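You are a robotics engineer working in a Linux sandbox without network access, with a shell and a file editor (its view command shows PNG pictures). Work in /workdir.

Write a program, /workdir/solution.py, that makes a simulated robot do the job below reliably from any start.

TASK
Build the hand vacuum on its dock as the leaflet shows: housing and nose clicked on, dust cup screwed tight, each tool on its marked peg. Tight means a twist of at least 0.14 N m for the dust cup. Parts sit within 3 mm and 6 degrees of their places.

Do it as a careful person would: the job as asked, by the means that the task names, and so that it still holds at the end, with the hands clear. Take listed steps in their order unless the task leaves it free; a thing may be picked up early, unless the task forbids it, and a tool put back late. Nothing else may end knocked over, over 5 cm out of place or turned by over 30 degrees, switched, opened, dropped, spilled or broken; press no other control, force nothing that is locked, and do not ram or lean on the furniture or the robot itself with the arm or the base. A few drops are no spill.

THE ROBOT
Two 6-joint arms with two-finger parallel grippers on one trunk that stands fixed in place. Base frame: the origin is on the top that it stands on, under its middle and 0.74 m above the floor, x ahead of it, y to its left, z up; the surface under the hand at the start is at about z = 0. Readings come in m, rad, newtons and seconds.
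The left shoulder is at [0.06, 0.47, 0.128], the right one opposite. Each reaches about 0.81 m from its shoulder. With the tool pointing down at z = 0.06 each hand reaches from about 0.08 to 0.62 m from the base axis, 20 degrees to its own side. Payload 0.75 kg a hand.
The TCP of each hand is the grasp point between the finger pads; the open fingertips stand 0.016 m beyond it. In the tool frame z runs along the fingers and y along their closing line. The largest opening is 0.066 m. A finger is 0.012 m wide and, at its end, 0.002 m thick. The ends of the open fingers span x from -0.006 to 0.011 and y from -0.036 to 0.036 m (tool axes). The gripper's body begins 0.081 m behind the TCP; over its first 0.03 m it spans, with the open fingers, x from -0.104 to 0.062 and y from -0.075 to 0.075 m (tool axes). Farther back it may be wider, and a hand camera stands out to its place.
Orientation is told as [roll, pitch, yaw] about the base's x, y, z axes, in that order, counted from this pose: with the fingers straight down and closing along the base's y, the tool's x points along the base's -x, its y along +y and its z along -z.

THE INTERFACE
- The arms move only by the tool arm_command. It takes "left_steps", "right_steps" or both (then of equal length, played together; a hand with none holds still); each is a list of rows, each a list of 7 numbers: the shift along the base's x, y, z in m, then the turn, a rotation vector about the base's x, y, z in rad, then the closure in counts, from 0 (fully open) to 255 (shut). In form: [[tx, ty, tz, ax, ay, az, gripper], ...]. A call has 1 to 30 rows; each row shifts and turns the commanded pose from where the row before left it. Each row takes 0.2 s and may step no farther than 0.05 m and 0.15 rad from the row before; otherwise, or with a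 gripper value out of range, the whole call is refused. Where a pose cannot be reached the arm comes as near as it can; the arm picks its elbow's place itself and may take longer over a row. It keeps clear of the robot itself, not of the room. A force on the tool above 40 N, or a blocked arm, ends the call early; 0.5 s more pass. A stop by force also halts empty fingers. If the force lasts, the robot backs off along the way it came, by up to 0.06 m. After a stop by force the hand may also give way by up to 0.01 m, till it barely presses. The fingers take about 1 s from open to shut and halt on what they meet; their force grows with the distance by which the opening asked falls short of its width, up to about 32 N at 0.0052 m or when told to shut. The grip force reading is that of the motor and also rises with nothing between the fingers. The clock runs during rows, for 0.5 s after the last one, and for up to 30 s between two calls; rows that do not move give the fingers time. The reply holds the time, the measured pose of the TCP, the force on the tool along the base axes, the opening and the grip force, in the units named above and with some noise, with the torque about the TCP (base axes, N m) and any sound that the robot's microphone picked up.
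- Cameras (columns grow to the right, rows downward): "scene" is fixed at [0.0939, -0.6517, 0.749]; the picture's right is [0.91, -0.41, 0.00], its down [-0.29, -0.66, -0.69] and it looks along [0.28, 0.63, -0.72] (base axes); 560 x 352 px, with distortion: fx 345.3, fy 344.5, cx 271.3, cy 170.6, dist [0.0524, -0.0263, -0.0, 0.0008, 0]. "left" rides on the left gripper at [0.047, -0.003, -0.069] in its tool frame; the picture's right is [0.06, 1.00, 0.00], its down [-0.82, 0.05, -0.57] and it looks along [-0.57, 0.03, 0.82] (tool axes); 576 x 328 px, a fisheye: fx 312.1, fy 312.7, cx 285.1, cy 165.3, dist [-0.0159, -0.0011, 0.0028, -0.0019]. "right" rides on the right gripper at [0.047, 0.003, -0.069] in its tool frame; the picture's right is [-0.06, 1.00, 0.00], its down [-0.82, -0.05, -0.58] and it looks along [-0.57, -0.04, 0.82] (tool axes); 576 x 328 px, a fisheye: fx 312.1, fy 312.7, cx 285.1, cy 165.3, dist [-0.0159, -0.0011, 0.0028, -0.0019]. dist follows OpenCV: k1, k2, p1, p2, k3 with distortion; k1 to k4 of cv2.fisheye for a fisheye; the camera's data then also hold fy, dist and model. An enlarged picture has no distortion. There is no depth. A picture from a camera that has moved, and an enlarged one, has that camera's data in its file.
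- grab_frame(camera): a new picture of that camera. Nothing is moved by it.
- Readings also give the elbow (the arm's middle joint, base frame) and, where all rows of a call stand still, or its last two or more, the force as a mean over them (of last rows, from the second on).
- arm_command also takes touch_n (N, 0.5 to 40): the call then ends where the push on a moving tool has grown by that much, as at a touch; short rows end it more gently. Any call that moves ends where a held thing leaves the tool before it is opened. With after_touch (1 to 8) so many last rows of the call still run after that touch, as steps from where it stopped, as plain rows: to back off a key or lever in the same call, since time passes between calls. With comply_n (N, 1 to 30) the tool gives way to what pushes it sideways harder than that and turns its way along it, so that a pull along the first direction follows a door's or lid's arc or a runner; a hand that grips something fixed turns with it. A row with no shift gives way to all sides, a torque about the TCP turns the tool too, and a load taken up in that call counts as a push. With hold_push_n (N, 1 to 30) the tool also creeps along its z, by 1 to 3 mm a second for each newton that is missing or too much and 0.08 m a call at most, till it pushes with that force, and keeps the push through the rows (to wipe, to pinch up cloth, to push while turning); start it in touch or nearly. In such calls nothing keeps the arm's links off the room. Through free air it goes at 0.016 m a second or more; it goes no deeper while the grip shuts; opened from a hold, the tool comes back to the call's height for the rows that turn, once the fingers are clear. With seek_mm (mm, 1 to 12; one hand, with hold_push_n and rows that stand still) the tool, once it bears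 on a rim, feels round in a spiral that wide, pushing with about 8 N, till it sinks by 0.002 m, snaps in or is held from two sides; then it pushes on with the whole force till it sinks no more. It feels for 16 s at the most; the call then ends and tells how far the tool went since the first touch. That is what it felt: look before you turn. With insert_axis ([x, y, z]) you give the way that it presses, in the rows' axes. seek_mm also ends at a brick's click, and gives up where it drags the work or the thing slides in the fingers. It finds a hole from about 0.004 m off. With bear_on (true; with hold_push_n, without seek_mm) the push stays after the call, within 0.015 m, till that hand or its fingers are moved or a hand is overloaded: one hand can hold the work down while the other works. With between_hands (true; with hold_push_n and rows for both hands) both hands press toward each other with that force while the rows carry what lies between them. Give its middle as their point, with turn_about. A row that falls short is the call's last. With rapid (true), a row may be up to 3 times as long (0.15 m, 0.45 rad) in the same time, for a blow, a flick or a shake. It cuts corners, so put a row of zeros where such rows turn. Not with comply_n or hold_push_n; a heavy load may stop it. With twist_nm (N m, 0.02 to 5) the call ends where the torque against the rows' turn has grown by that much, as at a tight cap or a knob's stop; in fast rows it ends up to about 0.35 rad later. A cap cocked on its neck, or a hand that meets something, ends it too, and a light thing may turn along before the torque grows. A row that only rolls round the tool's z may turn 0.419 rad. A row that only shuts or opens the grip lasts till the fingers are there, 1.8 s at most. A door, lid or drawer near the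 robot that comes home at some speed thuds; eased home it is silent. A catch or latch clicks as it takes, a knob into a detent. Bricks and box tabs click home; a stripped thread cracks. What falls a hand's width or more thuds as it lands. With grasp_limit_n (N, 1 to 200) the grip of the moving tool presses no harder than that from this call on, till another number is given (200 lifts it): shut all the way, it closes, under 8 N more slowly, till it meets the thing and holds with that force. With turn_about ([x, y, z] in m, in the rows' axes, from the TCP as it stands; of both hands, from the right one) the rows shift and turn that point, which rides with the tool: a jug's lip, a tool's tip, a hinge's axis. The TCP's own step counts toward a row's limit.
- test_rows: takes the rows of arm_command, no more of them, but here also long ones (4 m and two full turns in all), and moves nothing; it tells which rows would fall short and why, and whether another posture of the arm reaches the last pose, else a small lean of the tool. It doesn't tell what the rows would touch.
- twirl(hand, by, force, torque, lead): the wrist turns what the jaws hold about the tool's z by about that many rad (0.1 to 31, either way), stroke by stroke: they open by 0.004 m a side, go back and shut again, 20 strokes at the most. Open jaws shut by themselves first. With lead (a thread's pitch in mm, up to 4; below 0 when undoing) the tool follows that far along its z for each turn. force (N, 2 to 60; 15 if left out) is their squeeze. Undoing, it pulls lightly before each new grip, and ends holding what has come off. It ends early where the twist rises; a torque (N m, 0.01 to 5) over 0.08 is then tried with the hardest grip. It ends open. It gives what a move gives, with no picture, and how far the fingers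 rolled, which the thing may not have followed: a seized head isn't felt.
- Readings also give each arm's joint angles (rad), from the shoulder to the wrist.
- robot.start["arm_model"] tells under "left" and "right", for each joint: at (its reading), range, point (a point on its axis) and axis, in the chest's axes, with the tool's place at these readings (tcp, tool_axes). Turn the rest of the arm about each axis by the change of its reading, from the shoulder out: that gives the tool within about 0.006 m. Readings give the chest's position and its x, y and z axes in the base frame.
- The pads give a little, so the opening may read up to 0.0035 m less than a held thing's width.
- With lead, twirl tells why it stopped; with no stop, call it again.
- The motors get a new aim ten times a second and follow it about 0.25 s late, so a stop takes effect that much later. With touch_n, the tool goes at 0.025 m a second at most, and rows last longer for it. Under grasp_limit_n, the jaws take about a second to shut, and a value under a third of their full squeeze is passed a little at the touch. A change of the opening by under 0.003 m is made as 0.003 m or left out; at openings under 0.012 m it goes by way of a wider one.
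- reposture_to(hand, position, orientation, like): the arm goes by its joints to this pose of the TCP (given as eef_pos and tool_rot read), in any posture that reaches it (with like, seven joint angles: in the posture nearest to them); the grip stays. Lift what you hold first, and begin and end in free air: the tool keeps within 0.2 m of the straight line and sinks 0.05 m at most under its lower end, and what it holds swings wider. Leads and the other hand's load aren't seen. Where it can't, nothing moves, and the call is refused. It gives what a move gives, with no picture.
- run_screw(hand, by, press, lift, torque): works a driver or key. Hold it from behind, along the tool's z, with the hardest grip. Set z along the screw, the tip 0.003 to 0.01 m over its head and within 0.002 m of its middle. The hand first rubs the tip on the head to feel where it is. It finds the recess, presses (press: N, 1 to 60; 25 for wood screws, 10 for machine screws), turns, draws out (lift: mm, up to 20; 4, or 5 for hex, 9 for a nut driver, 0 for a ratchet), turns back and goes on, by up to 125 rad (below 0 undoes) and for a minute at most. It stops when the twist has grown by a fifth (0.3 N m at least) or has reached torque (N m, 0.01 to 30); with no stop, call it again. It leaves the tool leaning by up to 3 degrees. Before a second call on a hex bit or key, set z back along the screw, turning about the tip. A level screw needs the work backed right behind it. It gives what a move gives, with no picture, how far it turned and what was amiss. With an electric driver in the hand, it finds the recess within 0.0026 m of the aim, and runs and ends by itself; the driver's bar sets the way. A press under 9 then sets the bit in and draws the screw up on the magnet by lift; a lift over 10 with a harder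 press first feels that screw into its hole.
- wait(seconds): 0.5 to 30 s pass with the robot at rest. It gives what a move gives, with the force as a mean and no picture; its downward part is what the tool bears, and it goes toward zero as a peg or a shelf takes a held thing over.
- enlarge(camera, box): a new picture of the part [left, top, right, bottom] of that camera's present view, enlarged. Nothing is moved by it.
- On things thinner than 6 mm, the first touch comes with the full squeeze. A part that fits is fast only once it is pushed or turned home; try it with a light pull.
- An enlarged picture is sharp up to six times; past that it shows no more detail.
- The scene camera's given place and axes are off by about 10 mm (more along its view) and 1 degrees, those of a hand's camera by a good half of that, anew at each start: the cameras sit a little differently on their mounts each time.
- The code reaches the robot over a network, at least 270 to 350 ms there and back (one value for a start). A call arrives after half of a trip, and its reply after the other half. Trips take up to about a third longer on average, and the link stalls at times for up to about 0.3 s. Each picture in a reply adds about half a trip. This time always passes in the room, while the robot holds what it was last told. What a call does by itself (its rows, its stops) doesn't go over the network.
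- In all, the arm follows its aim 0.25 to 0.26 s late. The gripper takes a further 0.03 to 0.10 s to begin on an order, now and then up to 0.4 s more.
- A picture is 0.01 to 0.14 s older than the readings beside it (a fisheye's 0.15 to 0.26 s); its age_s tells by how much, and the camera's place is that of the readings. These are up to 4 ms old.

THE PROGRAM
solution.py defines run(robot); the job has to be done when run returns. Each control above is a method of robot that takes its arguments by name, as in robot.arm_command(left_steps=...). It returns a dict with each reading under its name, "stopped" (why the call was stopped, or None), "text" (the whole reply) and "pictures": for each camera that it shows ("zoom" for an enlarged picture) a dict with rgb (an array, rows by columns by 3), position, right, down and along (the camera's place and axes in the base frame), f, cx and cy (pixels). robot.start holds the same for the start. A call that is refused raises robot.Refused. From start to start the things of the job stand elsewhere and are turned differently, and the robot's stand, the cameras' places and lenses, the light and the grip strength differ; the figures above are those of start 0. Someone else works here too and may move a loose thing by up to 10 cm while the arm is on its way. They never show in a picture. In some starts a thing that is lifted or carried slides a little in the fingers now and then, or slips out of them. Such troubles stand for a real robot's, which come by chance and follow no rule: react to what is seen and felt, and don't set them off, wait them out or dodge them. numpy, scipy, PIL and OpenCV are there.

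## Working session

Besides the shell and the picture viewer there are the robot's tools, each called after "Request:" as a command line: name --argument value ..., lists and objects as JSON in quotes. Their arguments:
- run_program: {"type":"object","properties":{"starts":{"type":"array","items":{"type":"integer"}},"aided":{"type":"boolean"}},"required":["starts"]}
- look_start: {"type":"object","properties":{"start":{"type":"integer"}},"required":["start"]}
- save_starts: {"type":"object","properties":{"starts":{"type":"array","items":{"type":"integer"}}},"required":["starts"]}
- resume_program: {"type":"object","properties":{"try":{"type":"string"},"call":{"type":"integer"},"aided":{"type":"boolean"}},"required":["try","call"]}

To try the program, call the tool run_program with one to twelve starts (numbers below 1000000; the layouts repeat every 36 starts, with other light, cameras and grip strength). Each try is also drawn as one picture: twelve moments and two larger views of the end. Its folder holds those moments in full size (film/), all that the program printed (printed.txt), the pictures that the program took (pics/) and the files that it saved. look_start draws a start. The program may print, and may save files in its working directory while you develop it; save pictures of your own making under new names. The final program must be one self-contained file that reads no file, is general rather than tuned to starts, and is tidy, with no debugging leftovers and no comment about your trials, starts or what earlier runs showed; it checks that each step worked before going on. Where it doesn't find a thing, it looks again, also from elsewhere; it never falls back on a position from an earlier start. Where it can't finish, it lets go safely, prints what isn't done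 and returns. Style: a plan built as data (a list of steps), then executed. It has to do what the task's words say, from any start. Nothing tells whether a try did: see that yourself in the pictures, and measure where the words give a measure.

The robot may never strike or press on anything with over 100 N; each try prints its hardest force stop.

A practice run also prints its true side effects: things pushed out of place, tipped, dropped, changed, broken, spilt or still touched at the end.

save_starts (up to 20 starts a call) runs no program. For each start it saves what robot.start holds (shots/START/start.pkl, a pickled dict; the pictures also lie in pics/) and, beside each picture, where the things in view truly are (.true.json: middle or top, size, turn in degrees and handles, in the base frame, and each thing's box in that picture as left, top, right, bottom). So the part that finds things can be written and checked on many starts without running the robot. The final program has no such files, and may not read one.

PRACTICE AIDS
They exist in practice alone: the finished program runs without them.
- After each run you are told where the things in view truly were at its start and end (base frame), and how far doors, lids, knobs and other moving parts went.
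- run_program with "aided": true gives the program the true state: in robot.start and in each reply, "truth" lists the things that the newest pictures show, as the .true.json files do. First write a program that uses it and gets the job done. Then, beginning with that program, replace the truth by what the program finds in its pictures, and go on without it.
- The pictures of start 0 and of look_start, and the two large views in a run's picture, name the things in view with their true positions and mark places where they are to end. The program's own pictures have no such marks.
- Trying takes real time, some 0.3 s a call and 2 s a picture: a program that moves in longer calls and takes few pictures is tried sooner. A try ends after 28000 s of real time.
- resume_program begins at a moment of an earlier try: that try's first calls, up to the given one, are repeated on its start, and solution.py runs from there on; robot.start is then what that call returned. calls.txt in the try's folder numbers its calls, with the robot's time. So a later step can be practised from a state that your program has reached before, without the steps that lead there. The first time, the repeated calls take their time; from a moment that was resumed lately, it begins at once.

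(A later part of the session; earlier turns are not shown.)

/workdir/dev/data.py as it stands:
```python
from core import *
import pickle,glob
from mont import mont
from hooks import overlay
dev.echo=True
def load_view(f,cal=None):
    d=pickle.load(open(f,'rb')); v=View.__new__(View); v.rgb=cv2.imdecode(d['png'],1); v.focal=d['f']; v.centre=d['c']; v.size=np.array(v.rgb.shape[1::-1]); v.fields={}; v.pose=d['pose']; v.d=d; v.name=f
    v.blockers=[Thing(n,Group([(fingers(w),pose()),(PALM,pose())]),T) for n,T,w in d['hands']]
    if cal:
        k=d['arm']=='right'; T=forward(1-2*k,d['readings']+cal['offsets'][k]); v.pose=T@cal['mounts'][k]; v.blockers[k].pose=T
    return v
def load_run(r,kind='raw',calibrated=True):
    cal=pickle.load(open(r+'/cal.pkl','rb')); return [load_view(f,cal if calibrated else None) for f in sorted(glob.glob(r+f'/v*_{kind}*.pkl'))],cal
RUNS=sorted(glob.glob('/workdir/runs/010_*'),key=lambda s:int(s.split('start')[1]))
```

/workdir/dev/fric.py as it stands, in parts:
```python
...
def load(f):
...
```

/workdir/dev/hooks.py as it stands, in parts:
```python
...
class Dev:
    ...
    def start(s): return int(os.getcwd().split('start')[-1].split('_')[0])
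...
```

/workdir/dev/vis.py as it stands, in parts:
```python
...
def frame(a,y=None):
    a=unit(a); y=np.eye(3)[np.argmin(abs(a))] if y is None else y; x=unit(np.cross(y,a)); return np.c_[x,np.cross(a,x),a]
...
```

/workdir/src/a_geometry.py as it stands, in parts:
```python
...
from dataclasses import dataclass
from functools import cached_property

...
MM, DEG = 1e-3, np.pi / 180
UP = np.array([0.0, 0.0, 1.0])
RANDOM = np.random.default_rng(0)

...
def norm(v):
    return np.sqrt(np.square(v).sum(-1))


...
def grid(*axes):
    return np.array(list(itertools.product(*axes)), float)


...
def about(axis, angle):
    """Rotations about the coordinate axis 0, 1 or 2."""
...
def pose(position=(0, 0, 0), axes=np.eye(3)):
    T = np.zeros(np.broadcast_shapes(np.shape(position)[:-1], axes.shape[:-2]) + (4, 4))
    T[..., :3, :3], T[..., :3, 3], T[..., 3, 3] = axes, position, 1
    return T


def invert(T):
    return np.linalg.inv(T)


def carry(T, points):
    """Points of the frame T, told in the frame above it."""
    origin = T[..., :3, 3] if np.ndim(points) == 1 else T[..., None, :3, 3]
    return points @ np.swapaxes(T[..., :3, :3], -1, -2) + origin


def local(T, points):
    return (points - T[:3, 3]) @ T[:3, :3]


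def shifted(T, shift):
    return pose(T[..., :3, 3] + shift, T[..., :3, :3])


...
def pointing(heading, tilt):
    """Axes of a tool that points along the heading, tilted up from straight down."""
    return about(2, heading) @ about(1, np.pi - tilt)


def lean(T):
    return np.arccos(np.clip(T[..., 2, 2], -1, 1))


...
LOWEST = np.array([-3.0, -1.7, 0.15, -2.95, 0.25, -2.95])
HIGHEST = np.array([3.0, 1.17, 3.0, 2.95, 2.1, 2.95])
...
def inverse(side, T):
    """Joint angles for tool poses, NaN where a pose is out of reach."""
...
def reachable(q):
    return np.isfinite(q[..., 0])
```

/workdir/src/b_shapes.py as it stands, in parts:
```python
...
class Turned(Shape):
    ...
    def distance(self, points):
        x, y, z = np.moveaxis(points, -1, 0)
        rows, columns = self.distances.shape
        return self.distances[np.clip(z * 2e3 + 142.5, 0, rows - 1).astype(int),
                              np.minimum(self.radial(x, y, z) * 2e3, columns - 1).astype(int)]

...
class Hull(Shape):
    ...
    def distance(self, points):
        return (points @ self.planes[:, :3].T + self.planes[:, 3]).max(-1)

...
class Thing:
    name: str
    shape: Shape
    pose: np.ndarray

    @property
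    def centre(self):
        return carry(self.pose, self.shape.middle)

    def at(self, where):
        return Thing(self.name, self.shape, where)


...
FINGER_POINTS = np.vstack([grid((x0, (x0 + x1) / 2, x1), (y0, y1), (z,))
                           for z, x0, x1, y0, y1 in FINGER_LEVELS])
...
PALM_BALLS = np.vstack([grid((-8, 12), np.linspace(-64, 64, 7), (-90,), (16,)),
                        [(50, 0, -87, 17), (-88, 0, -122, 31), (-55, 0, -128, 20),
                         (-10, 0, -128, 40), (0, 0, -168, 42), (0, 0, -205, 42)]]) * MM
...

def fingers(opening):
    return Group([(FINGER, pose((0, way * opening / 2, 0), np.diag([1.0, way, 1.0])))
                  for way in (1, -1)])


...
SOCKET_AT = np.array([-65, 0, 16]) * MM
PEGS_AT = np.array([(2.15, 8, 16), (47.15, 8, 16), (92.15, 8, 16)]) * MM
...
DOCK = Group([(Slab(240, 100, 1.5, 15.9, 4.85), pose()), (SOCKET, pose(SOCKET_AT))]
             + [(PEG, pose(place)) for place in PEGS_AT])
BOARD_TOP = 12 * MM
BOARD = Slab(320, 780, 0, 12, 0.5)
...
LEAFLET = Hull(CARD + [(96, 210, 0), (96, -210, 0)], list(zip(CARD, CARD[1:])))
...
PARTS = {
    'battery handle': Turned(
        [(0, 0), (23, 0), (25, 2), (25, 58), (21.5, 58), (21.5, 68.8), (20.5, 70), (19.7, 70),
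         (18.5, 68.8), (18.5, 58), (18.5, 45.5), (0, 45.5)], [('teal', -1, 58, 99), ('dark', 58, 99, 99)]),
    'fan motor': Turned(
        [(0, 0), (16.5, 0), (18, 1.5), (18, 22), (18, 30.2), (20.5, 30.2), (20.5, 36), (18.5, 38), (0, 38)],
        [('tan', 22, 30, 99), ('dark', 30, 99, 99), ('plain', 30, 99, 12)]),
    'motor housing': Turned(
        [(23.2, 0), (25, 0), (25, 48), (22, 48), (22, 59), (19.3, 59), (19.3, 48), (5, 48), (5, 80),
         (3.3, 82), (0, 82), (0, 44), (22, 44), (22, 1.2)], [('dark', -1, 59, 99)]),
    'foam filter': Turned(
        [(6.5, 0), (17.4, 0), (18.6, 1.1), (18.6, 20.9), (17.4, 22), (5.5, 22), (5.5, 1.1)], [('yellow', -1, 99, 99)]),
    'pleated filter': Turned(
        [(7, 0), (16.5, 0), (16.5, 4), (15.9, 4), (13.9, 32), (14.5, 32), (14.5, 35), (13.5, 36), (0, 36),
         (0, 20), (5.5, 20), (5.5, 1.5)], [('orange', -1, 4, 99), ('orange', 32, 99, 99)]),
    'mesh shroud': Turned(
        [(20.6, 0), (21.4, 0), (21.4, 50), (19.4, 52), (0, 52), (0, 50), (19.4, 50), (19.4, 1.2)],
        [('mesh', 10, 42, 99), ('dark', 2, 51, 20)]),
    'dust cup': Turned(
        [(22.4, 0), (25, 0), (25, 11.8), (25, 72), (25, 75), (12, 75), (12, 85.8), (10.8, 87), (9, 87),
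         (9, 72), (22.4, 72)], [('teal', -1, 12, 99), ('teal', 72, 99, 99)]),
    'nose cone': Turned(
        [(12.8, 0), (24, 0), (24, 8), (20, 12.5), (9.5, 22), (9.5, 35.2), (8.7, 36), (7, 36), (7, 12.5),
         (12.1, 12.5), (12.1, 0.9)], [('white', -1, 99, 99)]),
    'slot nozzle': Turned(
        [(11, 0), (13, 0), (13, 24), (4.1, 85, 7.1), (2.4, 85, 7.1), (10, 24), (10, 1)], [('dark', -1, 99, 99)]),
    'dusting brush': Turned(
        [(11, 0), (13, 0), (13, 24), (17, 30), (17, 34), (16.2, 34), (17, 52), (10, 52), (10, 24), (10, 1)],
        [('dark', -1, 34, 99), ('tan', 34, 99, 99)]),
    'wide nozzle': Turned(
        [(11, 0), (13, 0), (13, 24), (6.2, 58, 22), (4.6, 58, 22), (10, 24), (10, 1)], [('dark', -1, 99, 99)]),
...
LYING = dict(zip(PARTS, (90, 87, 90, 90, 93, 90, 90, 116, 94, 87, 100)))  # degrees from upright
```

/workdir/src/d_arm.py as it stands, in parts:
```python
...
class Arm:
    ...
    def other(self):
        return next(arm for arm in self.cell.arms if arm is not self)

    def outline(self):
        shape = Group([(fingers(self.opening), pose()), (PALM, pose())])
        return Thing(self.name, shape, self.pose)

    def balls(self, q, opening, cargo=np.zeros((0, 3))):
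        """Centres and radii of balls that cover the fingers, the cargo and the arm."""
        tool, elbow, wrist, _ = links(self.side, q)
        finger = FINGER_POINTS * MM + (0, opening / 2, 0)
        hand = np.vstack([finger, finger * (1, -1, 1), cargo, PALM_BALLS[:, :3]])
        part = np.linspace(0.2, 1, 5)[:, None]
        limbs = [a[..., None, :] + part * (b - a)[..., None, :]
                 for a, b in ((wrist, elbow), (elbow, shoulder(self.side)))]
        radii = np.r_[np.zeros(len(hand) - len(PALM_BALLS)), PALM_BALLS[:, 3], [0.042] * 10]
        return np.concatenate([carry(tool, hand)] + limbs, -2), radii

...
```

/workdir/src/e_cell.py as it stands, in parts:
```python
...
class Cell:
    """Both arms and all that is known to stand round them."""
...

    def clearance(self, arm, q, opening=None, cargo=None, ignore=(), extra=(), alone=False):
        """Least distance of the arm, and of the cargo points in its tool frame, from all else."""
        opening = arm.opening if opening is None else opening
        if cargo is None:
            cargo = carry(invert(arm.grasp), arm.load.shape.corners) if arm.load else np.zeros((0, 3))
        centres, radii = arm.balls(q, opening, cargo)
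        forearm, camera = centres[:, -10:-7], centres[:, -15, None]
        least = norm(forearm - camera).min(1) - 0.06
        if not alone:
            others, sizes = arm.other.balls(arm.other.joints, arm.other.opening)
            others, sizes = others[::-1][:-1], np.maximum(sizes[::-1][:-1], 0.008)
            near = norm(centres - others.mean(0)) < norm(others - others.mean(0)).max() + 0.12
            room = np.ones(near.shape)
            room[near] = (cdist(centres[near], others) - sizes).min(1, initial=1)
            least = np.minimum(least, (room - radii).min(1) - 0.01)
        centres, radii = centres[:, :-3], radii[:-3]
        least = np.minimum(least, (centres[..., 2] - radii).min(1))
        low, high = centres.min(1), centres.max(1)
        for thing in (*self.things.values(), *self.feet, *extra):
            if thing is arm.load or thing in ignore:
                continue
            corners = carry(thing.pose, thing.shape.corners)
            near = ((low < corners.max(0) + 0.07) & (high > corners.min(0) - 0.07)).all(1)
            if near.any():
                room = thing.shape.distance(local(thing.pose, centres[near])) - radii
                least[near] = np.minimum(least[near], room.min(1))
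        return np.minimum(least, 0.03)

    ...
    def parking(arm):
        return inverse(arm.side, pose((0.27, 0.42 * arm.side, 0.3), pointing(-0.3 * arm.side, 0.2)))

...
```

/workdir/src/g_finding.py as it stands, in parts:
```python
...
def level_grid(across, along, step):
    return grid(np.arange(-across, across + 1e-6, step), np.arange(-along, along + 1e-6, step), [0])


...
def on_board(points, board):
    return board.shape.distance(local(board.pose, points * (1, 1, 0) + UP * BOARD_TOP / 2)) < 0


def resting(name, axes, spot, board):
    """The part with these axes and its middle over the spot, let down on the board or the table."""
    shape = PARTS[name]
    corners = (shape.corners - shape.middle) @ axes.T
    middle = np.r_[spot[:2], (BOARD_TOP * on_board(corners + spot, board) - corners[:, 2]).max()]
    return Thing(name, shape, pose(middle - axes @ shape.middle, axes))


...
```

```bash
cd /workdir
cat > src/h_grips.py <<'E'


# ---------------------------------------------------------------- choosing grips

# Where a part may be held: at what height, how wide it is there, how far toward the
# fingertips its axis lies, and for the flat nozzles from what side (degrees).
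BANDS = {
    'battery handle': [(30, 50, 3), (44, 50, 3)],
    'fan motor': [(35.5, 41, 8), (15, 36, 7)],
    'motor housing': [(22, 50, 3), (34, 50, 3)],
    'foam filter': [(16, 37, 8)],
    'pleated filter': [(27, 29, 7)],
    'mesh shroud': [(26, 43, 4), (38, 43, 4)],
    'dust cup': [(36, 50, 3), (50, 50, 3), (62, 50, 3)],
    'nose cone': [(33, 19, 9)],
    'slot nozzle': [(18, 26, 8), (32, 25.5, 6), (52, 24, 5, 0), (46, 21, 6, 90)],
    'dusting brush': [(18, 26, 8), (36, 34, 6)],
    'wide nozzle': [(18, 26, 8), (36, 23, 6, 90)],
}
RUN_UP = 50 * MM  # straight way of the fingers to a grip and away from it
Grips = namedtuple('Grips', 'poses widths openings tilts')


def backed(tools, distance):
    return shifted(tools, -distance * tools[..., :3, 2])


def finger_points(opening):
    one = FINGER_POINTS * MM + np.multiply.outer(opening, (0, 0.5, 0))[..., None, :]
    return np.concatenate([one, one * (1, -1, 1)], -2)


@cache
def grips(name):
    """Kinds of grip on a part. Each has several tool poses, which its symmetry makes alike."""
    shape, kinds = PARTS[name], []
    alike = np.arange(0, 360, 15 if shape.round else 180)
    for height, width, depth, *side in BANDS[name]:
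        sides = side or np.arange(0, alike[1], 15)
        for tilt, heading in grid(np.arange(-165, 181, 15), sides):
            axes = pointing((heading + alike) * DEG, tilt * DEG)
            tools = pose((height * UP - axes @ (3, 0, depth)) * MM, axes)
            way = backed(tools[:1], np.linspace(0, RUN_UP, 9)[:, None])
            palm = shape.distance(carry(tools[0], PALM_BALLS[:, :3])) - PALM_BALLS[:, 3]
            shut = shape.distance(carry(tools[0], finger_points(width * MM)))
            openings = [opening for opening in np.minimum(np.arange(12, 30, 4) + width, 66) * MM
                        if shape.distance(carry(way, finger_points(opening))).min() > 5 * MM]
            if palm.min() > 4 * MM and shut.min() > -1.2 * MM and openings:
                kinds.append((tools, width * MM, openings[0], tilt * DEG))
    return Grips(*map(np.array, zip(*kinds)))


def strain(q):
    """How near a posture is to a stretched elbow, a straight wrist or a joint's stop."""
    stops = np.minimum(q - LOWEST, HIGHEST - q)
    return (np.maximum(1 - stops / (0.3, 0.3, 0.75, 0.3, 0.35, 0.3), 0) ** 2) @ (1, 1, 1.5, 1, 1, 1)


def hardship(cell, arm, thing, tools, openings, rise):
    """What it costs to hold the thing with each of the tool poses, to lift it and to let it go."""
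    stations = np.stack([tools, backed(tools, RUN_UP / 2), backed(tools, RUN_UP),
                         shifted(tools, UP * rise / 2), shifted(tools, UP * rise)], 1)
    q = inverse(arm.side, stations)
    good = reachable(q).all(1) & (abs(q - q[:, :1]).max((1, 2)) < 0.9)
    costs = np.zeros(len(tools))
    for k in range(4):
        if good.any():
            room = cell.clearance(arm, q[good, k], openings[good], NOTHING, [thing.name], alone=True)
            costs[good] += np.maximum(1 - room / (12 * MM), 0) ** 2 * (1.5 if k == 0 else 0.7)
            good[good] = room > 1.5 * MM
    slant = abs(tools[:, 2, 1])
    return np.where(good, costs + strain(q).max(1) + 2 * slant ** 2, np.inf)


def grip_costs(cell, arm, thing, rise=40 * MM, among=None):
    """The cost of each kind of grip and each of its poses on the thing."""
    kinds = grips(thing.name)
    costs = np.full(kinds.poses.shape[:2], np.inf)
    among = np.ones(len(costs), bool) if among is None else among
    tools = thing.pose @ kinds.poses[among].reshape(-1, 4, 4)
    openings = np.repeat(kinds.openings[among], costs.shape[1])
    costs[among] = hardship(cell, arm, thing, tools, openings, rise).reshape(-1, costs.shape[1])
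    return costs


def free_spots(cell, thing, count=6):
    """Level spots, well apart, with much room round them."""
    board, others = cell.things['board'], cell.obstacles([thing.name, 'board'])
    spots = grid(np.arange(0.2, 0.5, 0.02), np.arange(-0.4, 0.41, 0.02), [0.025])
    spots = spots[on_board(spots[:, None] + level_grid(0.04, 0.04, 0.04), board).all(1)]
    room = np.min([other.shape.distance(local(other.pose, spots)) for other in others], 0)
    spots, room = spots[room > thing.shape.radius + 8 * MM], room[room > thing.shape.radius + 8 * MM]
    worth, chosen = np.minimum(room, 0.075) - 0.06 * norm(spots - thing.centre), []
    while len(chosen) < count and np.isfinite(worth).any():
        chosen.append(spots[np.argmax(worth)])
        worth[norm(spots - chosen[-1]) < 0.11] = -np.inf
    return chosen


Move = namedtuple('Move', 'cost arm kind alike place')  # no place: straight into the assembly


def plan_move(cell, thing, seat, rise, liking):
    """The next grip on a part, and where to set it down first if no grip suits its seat as well."""
    now = {arm: grip_costs(cell, arm, thing) for arm in cell.arms}
    last = {arm: grip_costs(cell, arm, thing.at(seat), rise, np.isfinite(liking)).min(1) + liking for arm in cell.arms}

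    def cheapest(there, place=None, more=0):
        totals = {arm: now[arm].min(1) + there[arm] for arm in cell.arms}
        arm = min(totals, key=lambda arm: totals[arm].min())
        kind = totals[arm].argmin()
        return Move(totals[arm][kind] + more, arm, kind, now[arm][kind].argmin(), place)

    moves = [cheapest(last)]
    spins = [0] if thing.shape.round else np.arange(4) * np.pi / 4
    standing = [about(2, spin) for spin in spins]
    lying = [about(2, k * np.pi / 3) @ about(1, LYING[thing.name] * DEG) for k in range(6)]
    for bother, ways in ((1.5, standing), (4, lying)):
        if min(move.cost for move in moves) < bother + 0.7:
            break
        for spot, axes in itertools.product(free_spots(cell, thing), ways):
            down = resting(thing.name, axes, spot, cell.things['board'])
            there = {arm: grip_costs(cell, arm, down, among=np.isfinite(now[arm].min(1)) | np.isfinite(last[arm])).min(1)
                     for arm in cell.arms}
            onward = min(min((there[arm] + last[arm]).min() for arm in cell.arms), 20 + 10 * norm(spot - seat[:3, 3]))
            moves.append(cheapest(there, down.pose, bother + onward))
    return min(moves, key=lambda move: move.cost)
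E
python3 - <<'E'
p='/workdir/src/a_geometry.py'; s=open(p).read()
s=s.replace("from functools import cached_property","from functools import cache, cached_property").replace("RANDOM = np","NOTHING = np.zeros((0, 3))\nRANDOM = np")
open(p,'w').write(s)
p='/workdir/src/d_arm.py'; s=open(p).read()
s=s.replace('''        finger = FINGER_POINTS * MM + (0, opening / 2, 0)
        hand = np.vstack([finger, finger * (1, -1, 1), cargo, PALM_BALLS[:, :3]])
''','''        rest = np.vstack([cargo, PALM_BALLS[:, :3]])
        hand = np.concatenate([carry(tool, finger_points(opening)), carry(tool, rest)], -2)
''').replace("radii = np.r_[np.zeros(len(hand) - len(PALM_BALLS))","radii = np.r_[np.zeros(hand.shape[-2] - len(PALM_BALLS))").replace("np.concatenate([carry(tool, hand)] + limbs, -2)","np.concatenate([hand] + limbs, -2)").replace("cargo=np.zeros((0, 3))","cargo=NOTHING")
open(p,'w').write(s)
p='/workdir/src/h_grips.py'; s=open(p).read()
a=s.index('def finger_points'); b=s.index('@cache\ndef grips'); fp=s[a:b]; s=s[:a]+s[b:]; open(p,'w').write(s)
p='/workdir/src/b_shapes.py'; s=open(p).read(); s=s.replace('def fingers(opening):',fp+'def fingers(opening):'); open(p,'w').write(s)
p='/workdir/src/e_cell.py'; s=open(p).read()
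s=s.replace('''    def clearance(self, arm, q, opening=None, cargo=None, ignore=(), extra=(), alone=False):''','''    def obstacles(self, but=()):
        carried = [arm.load for arm in self.arms]
        return [thing for thing in (*self.things.values(), *self.feet) if thing.name not in but and thing not in carried]

    def clearance(self, arm, q, opening=None, cargo=None, but=(), alone=False):''')
s=s.replace('''        for thing in (*self.things.values(), *self.feet, *extra):
            if thing is arm.load or thing in ignore:
                continue
''','''        for thing in self.obstacles(but):
''').replace("if arm.load else np.zeros((0, 3))","if arm.load else NOTHING")
s=s.replace("others, sizes = arm.other.balls(arm.other.joints, arm.other.opening)\n            others, sizes = others[::-1][:-1], np.maximum(sizes[::-1][:-1], 0.008)","others, sizes = arm.other.balls(arm.other.joints, arm.other.opening, arm.other.cargo)\n            sizes = np.maximum(sizes, 0.008)")
s=s.replace('''        if cargo is None:
            cargo = carry(invert(arm.grasp), arm.load.shape.corners) if arm.load else NOTHING
        centres, radii = arm.balls(q, opening, cargo)''','''        centres, radii = arm.balls(q, opening, arm.cargo if cargo is None else cargo)''')
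open(p,'w').write(s)
p='/workdir/src/d_arm.py'; s=open(p).read()
s=s.replace('''    def outline(self):''','''    @property
    def cargo(self):
        """Corners of what the hand holds, in the tool frame."""
        return carry(invert(self.grasp), self.load.shape.corners) if self.load else NOTHING

    def outline(self):''')
open(p,'w').write(s)
E
cat > src/i_plan.py <<'E'


# ---------------------------------------------------------------- the job

@dataclass
class Step:
    """Puts a part on a base. Lengths are in millimetres."""
    part: str
    base: str
    place: tuple  # of the part's foot, in the frame of the base
    depth: float  # how far above its place the part first meets the assembly
    drop: float = 0  # how far above its place the fingers must let it go
    finish: str = 'rest'


PLAN = [
    Step('battery handle', 'dock', SOCKET_AT / MM, depth=18),
    Step('fan motor', 'battery handle', (0, 0, 45.5), depth=24.5, drop=4),
    Step('motor housing', 'battery handle', (0, 0, 58), depth=27.5, finish='click'),
    Step('foam filter', 'motor housing', (0, 0, 48), depth=34, drop=12),
    Step('pleated filter', 'motor housing', (0, 0, 70), depth=12),
    Step('mesh shroud', 'motor housing', (0, 0, 59), depth=47),
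    Step('dust cup', 'motor housing', (0, 0, 48), depth=63, finish='screw'),
    Step('nose cone', 'dust cup', (0, 0, 75), depth=12, finish='click'),
    Step('slot nozzle', 'dock', PEGS_AT[0] / MM, depth=18),
    Step('dusting brush', 'dock', PEGS_AT[1] / MM, depth=18),
    Step('wide nozzle', 'dock', PEGS_AT[2] / MM, depth=18),
]


def liking(step):
    """What speaks against each kind of grip for putting the part on."""
    tilts = grips(step.part).tilts
    return np.where(abs(tilts) < 95 * DEG, 0.6 * (abs(abs(tilts) - 35 * DEG) / (50 * DEG)) ** 2 + 0.3 * (tilts < 0), np.inf)
E
python3 dev/build.py core; cat > dev/sim.py <<'E'
# offline stand-in for the robot: layouts from the saved truth
from data import *
import json,time
class Fake:
    class Refused(Exception): pass
    def __init__(s,st): s.start=pickle.load(open(f'/workdir/shots/{st}/start.pkl','rb'))
def truth(st):
    T={}
    for f in glob.glob(f'/workdir/shots/{st}/pics/*.true.json'):
        d=json.load(open(f)); d=d if isinstance(d,list) else d.get('things',d); T.update({t['name']:t for t in d})
    return T
def layout(st,rng):
    cell=Cell(Fake(st)); T=truth(st); cell.state=dict(cell.state)
    for a in cell.arms: cell.state[a.name+'_joint angles']=np.insert(cell.parking(a),2,0)
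    b=T['hand vacuum board']['centre']; l=T.get('hand vacuum leaflet',{'centre':(0.61,-0.03)})['centre']; d=T['charging dock']
    W={'board':Thing('board',BOARD,pose((b[0],b[1],0))),'leaflet':Thing('leaflet',LEAFLET,pose((l[0],l[1],0))),'dock':Thing('dock',DOCK,pose((*d['centre'][:2],BOARD_TOP),about(2,d['yaw']*DEG)))}
    for n,sh in PARTS.items():
        if n not in T: continue
        t=T[n]; tilt=(t.get('tilt',0) or 0)*DEG
        R=about(2,rng.uniform(0,7))@about(1,tilt); c=sh.corners@R.T; W[n]=Thing(n,sh,pose(np.array(t['centre'])-(c.min(0)+c.max(0))/2,R))
    gt=pickle.load(open('/workdir/tmp/gt.pkl','rb')).get(f'/workdir/runs/010_start{st}',{})
    for n,(p,s) in gt.items(): W[n]=Thing(n,PARTS[n],p)
    cell.things=W; return cell
if __name__=='__main__':
    import sys
    for n in PARTS: g=grips(n); print(n,len(g.tilts),sorted(set(np.round(g.openings*1e3).astype(int).tolist())),end='; ')
    print()
    rng=np.random.default_rng(1)
    for st in map(int,sys.argv[1:]) if sys.argv[1:] else range(36):
        cell=layout(st,rng); out=[]; t0=time.process_time()
        for step in PLAN:
            seat=cell.things[step.base].pose@pose(np.array(step.place)*MM); o=step.part[:4]+':'
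            th=cell.things.get(step.part)
            for k in range(4 if th else 0):
                m=plan_move(cell,th,shifted(seat,UP*step.drop*MM),(step.depth-step.drop+20)*MM,liking(step))
                if not np.isfinite(m.cost): o+='FAIL'; break
                o+='%s%d'%(m.arm.name[0],round(grips(step.part).tilts[m.kind]/DEG))
                if m.place is None: o+='(%.1f)'%m.cost; break
                o+='>' if lean(m.place)<0.1 else '_'; th.pose=m.place
            cell.things[step.part]=Thing(step.part,PARTS[step.part],seat); out.append(o)
        print(st,*out,'%.0fs'%(time.process_time()-t0),flush=True)
E
cd dev; python3 sim.py
```

```text
battery handle 48 [62]; fan motor 48 [48, 52, 53]; motor housing 48 [62]; foam filter 24 [49]; pleated filter 24 [41, 45]; mesh shroud 48 [55]; dust cup 72 [62]; nose cone 15 [31, 35, 39]; slot nozzle 622 [33, 36, 37, 38, 40]; dusting brush 30 [42, 46]; wide nozzle 193 [35, 38, 39, 42, 46, 54]; 
0 batt:l30(0.0) fan :l30(0.2) moto:l45(0.0) foam:l-45(0.7) plea:l60(1.3) mesh:r30(0.0) dust:r45(0.1) nose:r30(0.0) slot:r-30(0.3) dust:r45(0.4) wide:r60(1.9) 2s
1 batt:l30(0.0) fan :l30(0.2) moto:l75(0.4) foam:l15(0.6) plea:l30(0.0) mesh:r30(0.0) dust:r45(0.2) nose:r30(0.0) slot:r45(0.0) dust:r30(0.0) wide:r-30(0.8) 2s
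2 batt:l45(0.0) fan :r30(0.2) moto:l45(0.1) foam:l60(0.8) plea:l60(0.2) mesh:r30(0.0) dust:r45(0.1) nose:r30(0.0) slot:r45(0.0) dust:r30(0.0) wide:r105_r105_r105_r105_ 3s
3 batt:l30(0.0) fan :l45(0.2) moto:l45(0.0) foam:l-45(0.8) plea:l45(0.0) mesh:r60(0.3) dust:r75(0.4) nose:r30(0.0) slot:r30(0.6) dust:r90_l45(0.3) wide:r60>l-30(0.8) 3s
4 batt:l30(0.0) fan :l30(0.2) moto:l45(0.0) foam:r30(0.7) plea:l45(0.0) mesh:r30(0.0) dust:r75(0.6) nose:r30(0.0) slot:r45(0.0) dust:r30(0.0) wide:r-30(0.9) 1s
5 batt:l60(1.6) fan :l30(0.2) moto:l60(0.2) foam:l15(0.6) plea:l30(0.0) mesh:r75(0.5) dust:r60(0.2) nose:r45(0.0) slot:r45(0.0) dust:r30(0.0) wide:r-30(0.8) 1s
6 batt:l45(0.0) fan :l30(0.2) moto:l45(0.0) foam:l15(0.6) plea:l30(0.0) mesh:l30(0.0) dust:r60(0.3) nose:r45(0.0) slot:r45(0.0) dust:r30(0.0) wide:r60(0.6) 2s
7 batt:r30(0.0) fan :l45(0.3) moto:l60(0.2) foam:l-45(0.8) plea:l45(0.0) mesh:r30(0.0) dust:r75(0.9) nose:r30(0.0) slot:r60(0.2) dust:r45(1.3) wide:r-105_r-105_l-105_l-105_ 3s
8 batt:l30(0.0) fan :l30(0.2) moto:l75(0.4) foam:l15(0.6) plea:l30(0.0) mesh:l30(0.0) dust:r45(0.1) nose:r45(0.0) slot:r45(0.1) dust:r45(0.4) wide:r60(0.7) 2s
9 batt:r30(0.0) fan :r30(0.2) moto:l60(0.4) foam:l-45(0.7) plea:l45(0.0) mesh:r30(0.0) dust:r45(0.3) nose:r30(0.0) slot:r60(0.2) dust:r-105_r45(0.4) wide:r60(0.7) 3s
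10 batt:l30(0.0) fan :l30(0.2) moto:l45(0.0) foam:r-45(0.9) plea:l30(0.0) mesh:l45(0.0) dust:r60(0.3) nose:r60(0.2) slot:r45(0.1) dust:r30(0.0) wide:r-30(1.0) 1s
11 batt:r30(0.0) fan :l60(0.4) moto:l-75(1.1) foam:l60(0.8) plea:l60(0.2) mesh:r30(0.0) dust:r60(0.2) nose:r30(0.0) slot:l45(0.1) dust:r60(0.7) wide:r-30(0.8) 2s
12 batt:l60(0.2) fan :l30(0.2) moto:l60(0.2) foam:r15(0.7) plea:l30(0.0) mesh:l30(0.0) dust:r45(0.3) nose:r30(0.0) slot:r45(0.1) dust:r-60(1.6) wide:r60(0.7) 2s
13 batt:l30(0.0) fan :l30(0.2) moto:l60(0.2) foam:l15(0.6) plea:l30(0.0) mesh:l30(0.0) dust:r60(0.2) nose:r30(0.0) slot:r60(0.2) dust:r30(0.0) wide:r60(0.8) 2s
14 batt:l45(0.1) fan :l45(0.2) moto:l60(0.2) foam:l-45(0.7) plea:l45(0.0) mesh:r30(0.0) dust:r75(0.5) nose:r30(0.0) slot:r45(0.1) dust:r0(0.3) wide:r60(1.9) 2s
15 batt:l30(0.0) fan :l30(0.2) moto:l60(0.2) foam:l0(0.5) plea:l30(0.0) mesh:r30(0.1) dust:r45(0.1) nose:r45(0.0) slot:r45(0.1) dust:FAIL wide:r60(0.7) 2s
16 batt:l30(0.0) fan :l30(0.2) moto:l60(0.3) foam:r30(0.7) plea:l30(0.0) mesh:r60(0.3) dust:r45(0.1) nose:r45(0.0) slot:r45(0.0) dust:r30(0.0) wide:r-30(0.8) 1s
17 batt:l30(0.1) fan :l30(0.3) moto:l60(0.4) foam:l0(0.5) plea:l30(0.0) mesh:l30(0.0) dust:r60(0.2) nose:r60(0.2) slot:l45(0.1) dust:r30(0.0) wide:r60(0.6) 1s
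18 batt:l30(0.0) fan :l30(0.2) moto:l45(0.1) foam:l15(0.6) plea:l30(0.0) mesh:l30(0.0) dust:r45(0.1) nose:r30(0.0) slot:r45(0.1) dust:r30(0.0) wide:r-30(0.9) 2s
19 batt:l30(0.0) fan :l30(0.2) moto:l45(0.0) foam:l15(0.6) plea:l30(0.0) mesh:l30(0.0) dust:r90(1.1) nose:r30(0.0) slot:r45(0.0) dust:r30(0.0) wide:r105_r105_r-105_r-105_ 3s
20 batt:l30(0.0) fan :l30(0.2) moto:l45(0.0) foam:l15(0.6) plea:l30(0.0) mesh:l30(0.0) dust:r45(0.1) nose:r30(0.0) slot:r45(0.1) dust:r30(0.0) wide:r60(0.7) 2s
21 batt:r30(0.0) fan :l45(0.4) moto:l45(0.0) foam:l0(0.7) plea:l30(0.0) mesh:r30(0.0) dust:r45(0.4) nose:r30(0.0) slot:r45(0.1) dust:r30(0.0) wide:r60(0.8) 2s
22 batt:l30(0.0) fan :l30(0.2) moto:l45(0.2) foam:l30(0.7) plea:l30(0.0) mesh:r30(0.0) dust:r45(0.4) nose:r30(0.0) slot:r45(0.1) dust:r30(0.0) wide:r-105_r-105_r-105_r-105_ 4s
23 batt:l30(0.0) fan :l30(0.2) moto:l75(0.4) foam:r15(0.7) plea:l30(0.0) mesh:l30(0.0) dust:r45(0.4) nose:r30(0.2) slot:r45(0.1) dust:r30(0.0) wide:r60(0.8) 2s
24 batt:l30(0.0) fan :l30(0.2) moto:l60(0.2) foam:r15(0.7) plea:l30(0.0) mesh:l30(0.0) dust:r75(0.4) nose:r30(0.0) slot:r45(0.1) dust:r30(0.0) wide:r60(0.8) 2s
25 batt:l30(0.0) fan :l30(0.2) moto:l45(0.3) foam:l15(0.5) plea:l30(0.0) mesh:r45(0.1) dust:r60(0.6) nose:r30(0.0) slot:r45(0.1) dust:r135_r45(0.7) wide:r60(1.3) 3s
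26 batt:l30(0.0) fan :l30(0.2) moto:l45(0.1) foam:r15(0.7) plea:l60(0.4) mesh:r30(0.0) dust:r45(0.1) nose:r30(0.0) slot:r45(0.1) dust:r30(0.0) wide:r60(0.7) 2s
27 batt:l30(0.0) fan :l30(0.2) moto:l45(0.0) foam:l15(0.6) plea:l30(0.0) mesh:r45(0.0) dust:r60(0.2) nose:r45(0.0) slot:r45(0.1) dust:r30(0.0) wide:r-105_r-105_r-105_r-105_ 5s
28 batt:r30(0.0) fan :l30(0.2) moto:l45(0.1) foam:l0(0.6) plea:l30(0.0) mesh:r45(0.1) dust:r-90(1.4) nose:r30(0.0) slot:r45(0.0) dust:r30(0.0) wide:r-105_r-105_r-105_r-105_ 5s
29 batt:l30(0.0) fan :l30(0.2) moto:l45(0.1) foam:l15(0.5) plea:l90(2.0) mesh:r30(0.0) dust:r60(0.2) nose:r30(0.0) slot:r45(0.0) dust:r30(0.0) wide:r-30(1.0) 2s
30 batt:l30(0.0) fan :l30(0.2) moto:l60(0.2) foam:l0(0.5) plea:l30(0.0) mesh:l30(0.0) dust:r45(0.2) nose:r30(0.0) slot:r45(0.1) dust:r30(0.0) wide:r60(0.7) 3s
31 batt:l30(0.0) fan :l75(0.6) moto:l45(0.1) foam:l30(0.7) plea:l30(0.0) mesh:r30(0.0) dust:r75(0.8) nose:r30(0.0) slot:r45(0.1) dust:r30(0.1) wide:r105_r105_r105_r105_ 4s
32 batt:l30(0.0) fan :l30(0.2) moto:l45(0.1) foam:l15(0.6) plea:l30(0.0) mesh:l30(0.0) dust:r-90(1.4) nose:r30(0.0) slot:r45(0.0) dust:r-120_r45(0.3) wide:r-30(0.8) 4s
33 batt:l30(0.0) fan :l30(0.2) moto:l45(0.1) foam:l15(0.6) plea:l30(0.0) mesh:l30(0.0) dust:r75(0.7) nose:r45(0.1) slot:r45(0.0) dust:r30(0.0) wide:r60(0.7) 3s
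34 batt:l-60(0.5) fan :l30(0.2) moto:l45(0.0) foam:l0(0.5) plea:l30(0.0) mesh:r30(0.0) dust:r45(0.5) nose:r45(0.0) slot:r45(0.1) dust:r30(0.0) wide:r60(0.7) 3s
35 batt:r30(0.0) fan :l-60(0.6) moto:l-75(0.7) foam:l15(0.4) plea:l30(0.0) mesh:r75(0.9) dust:r75(0.8) nose:r30(0.0) slot:r45(0.1) dust:r75(0.6) wide:r-30(0.8) 3s
```

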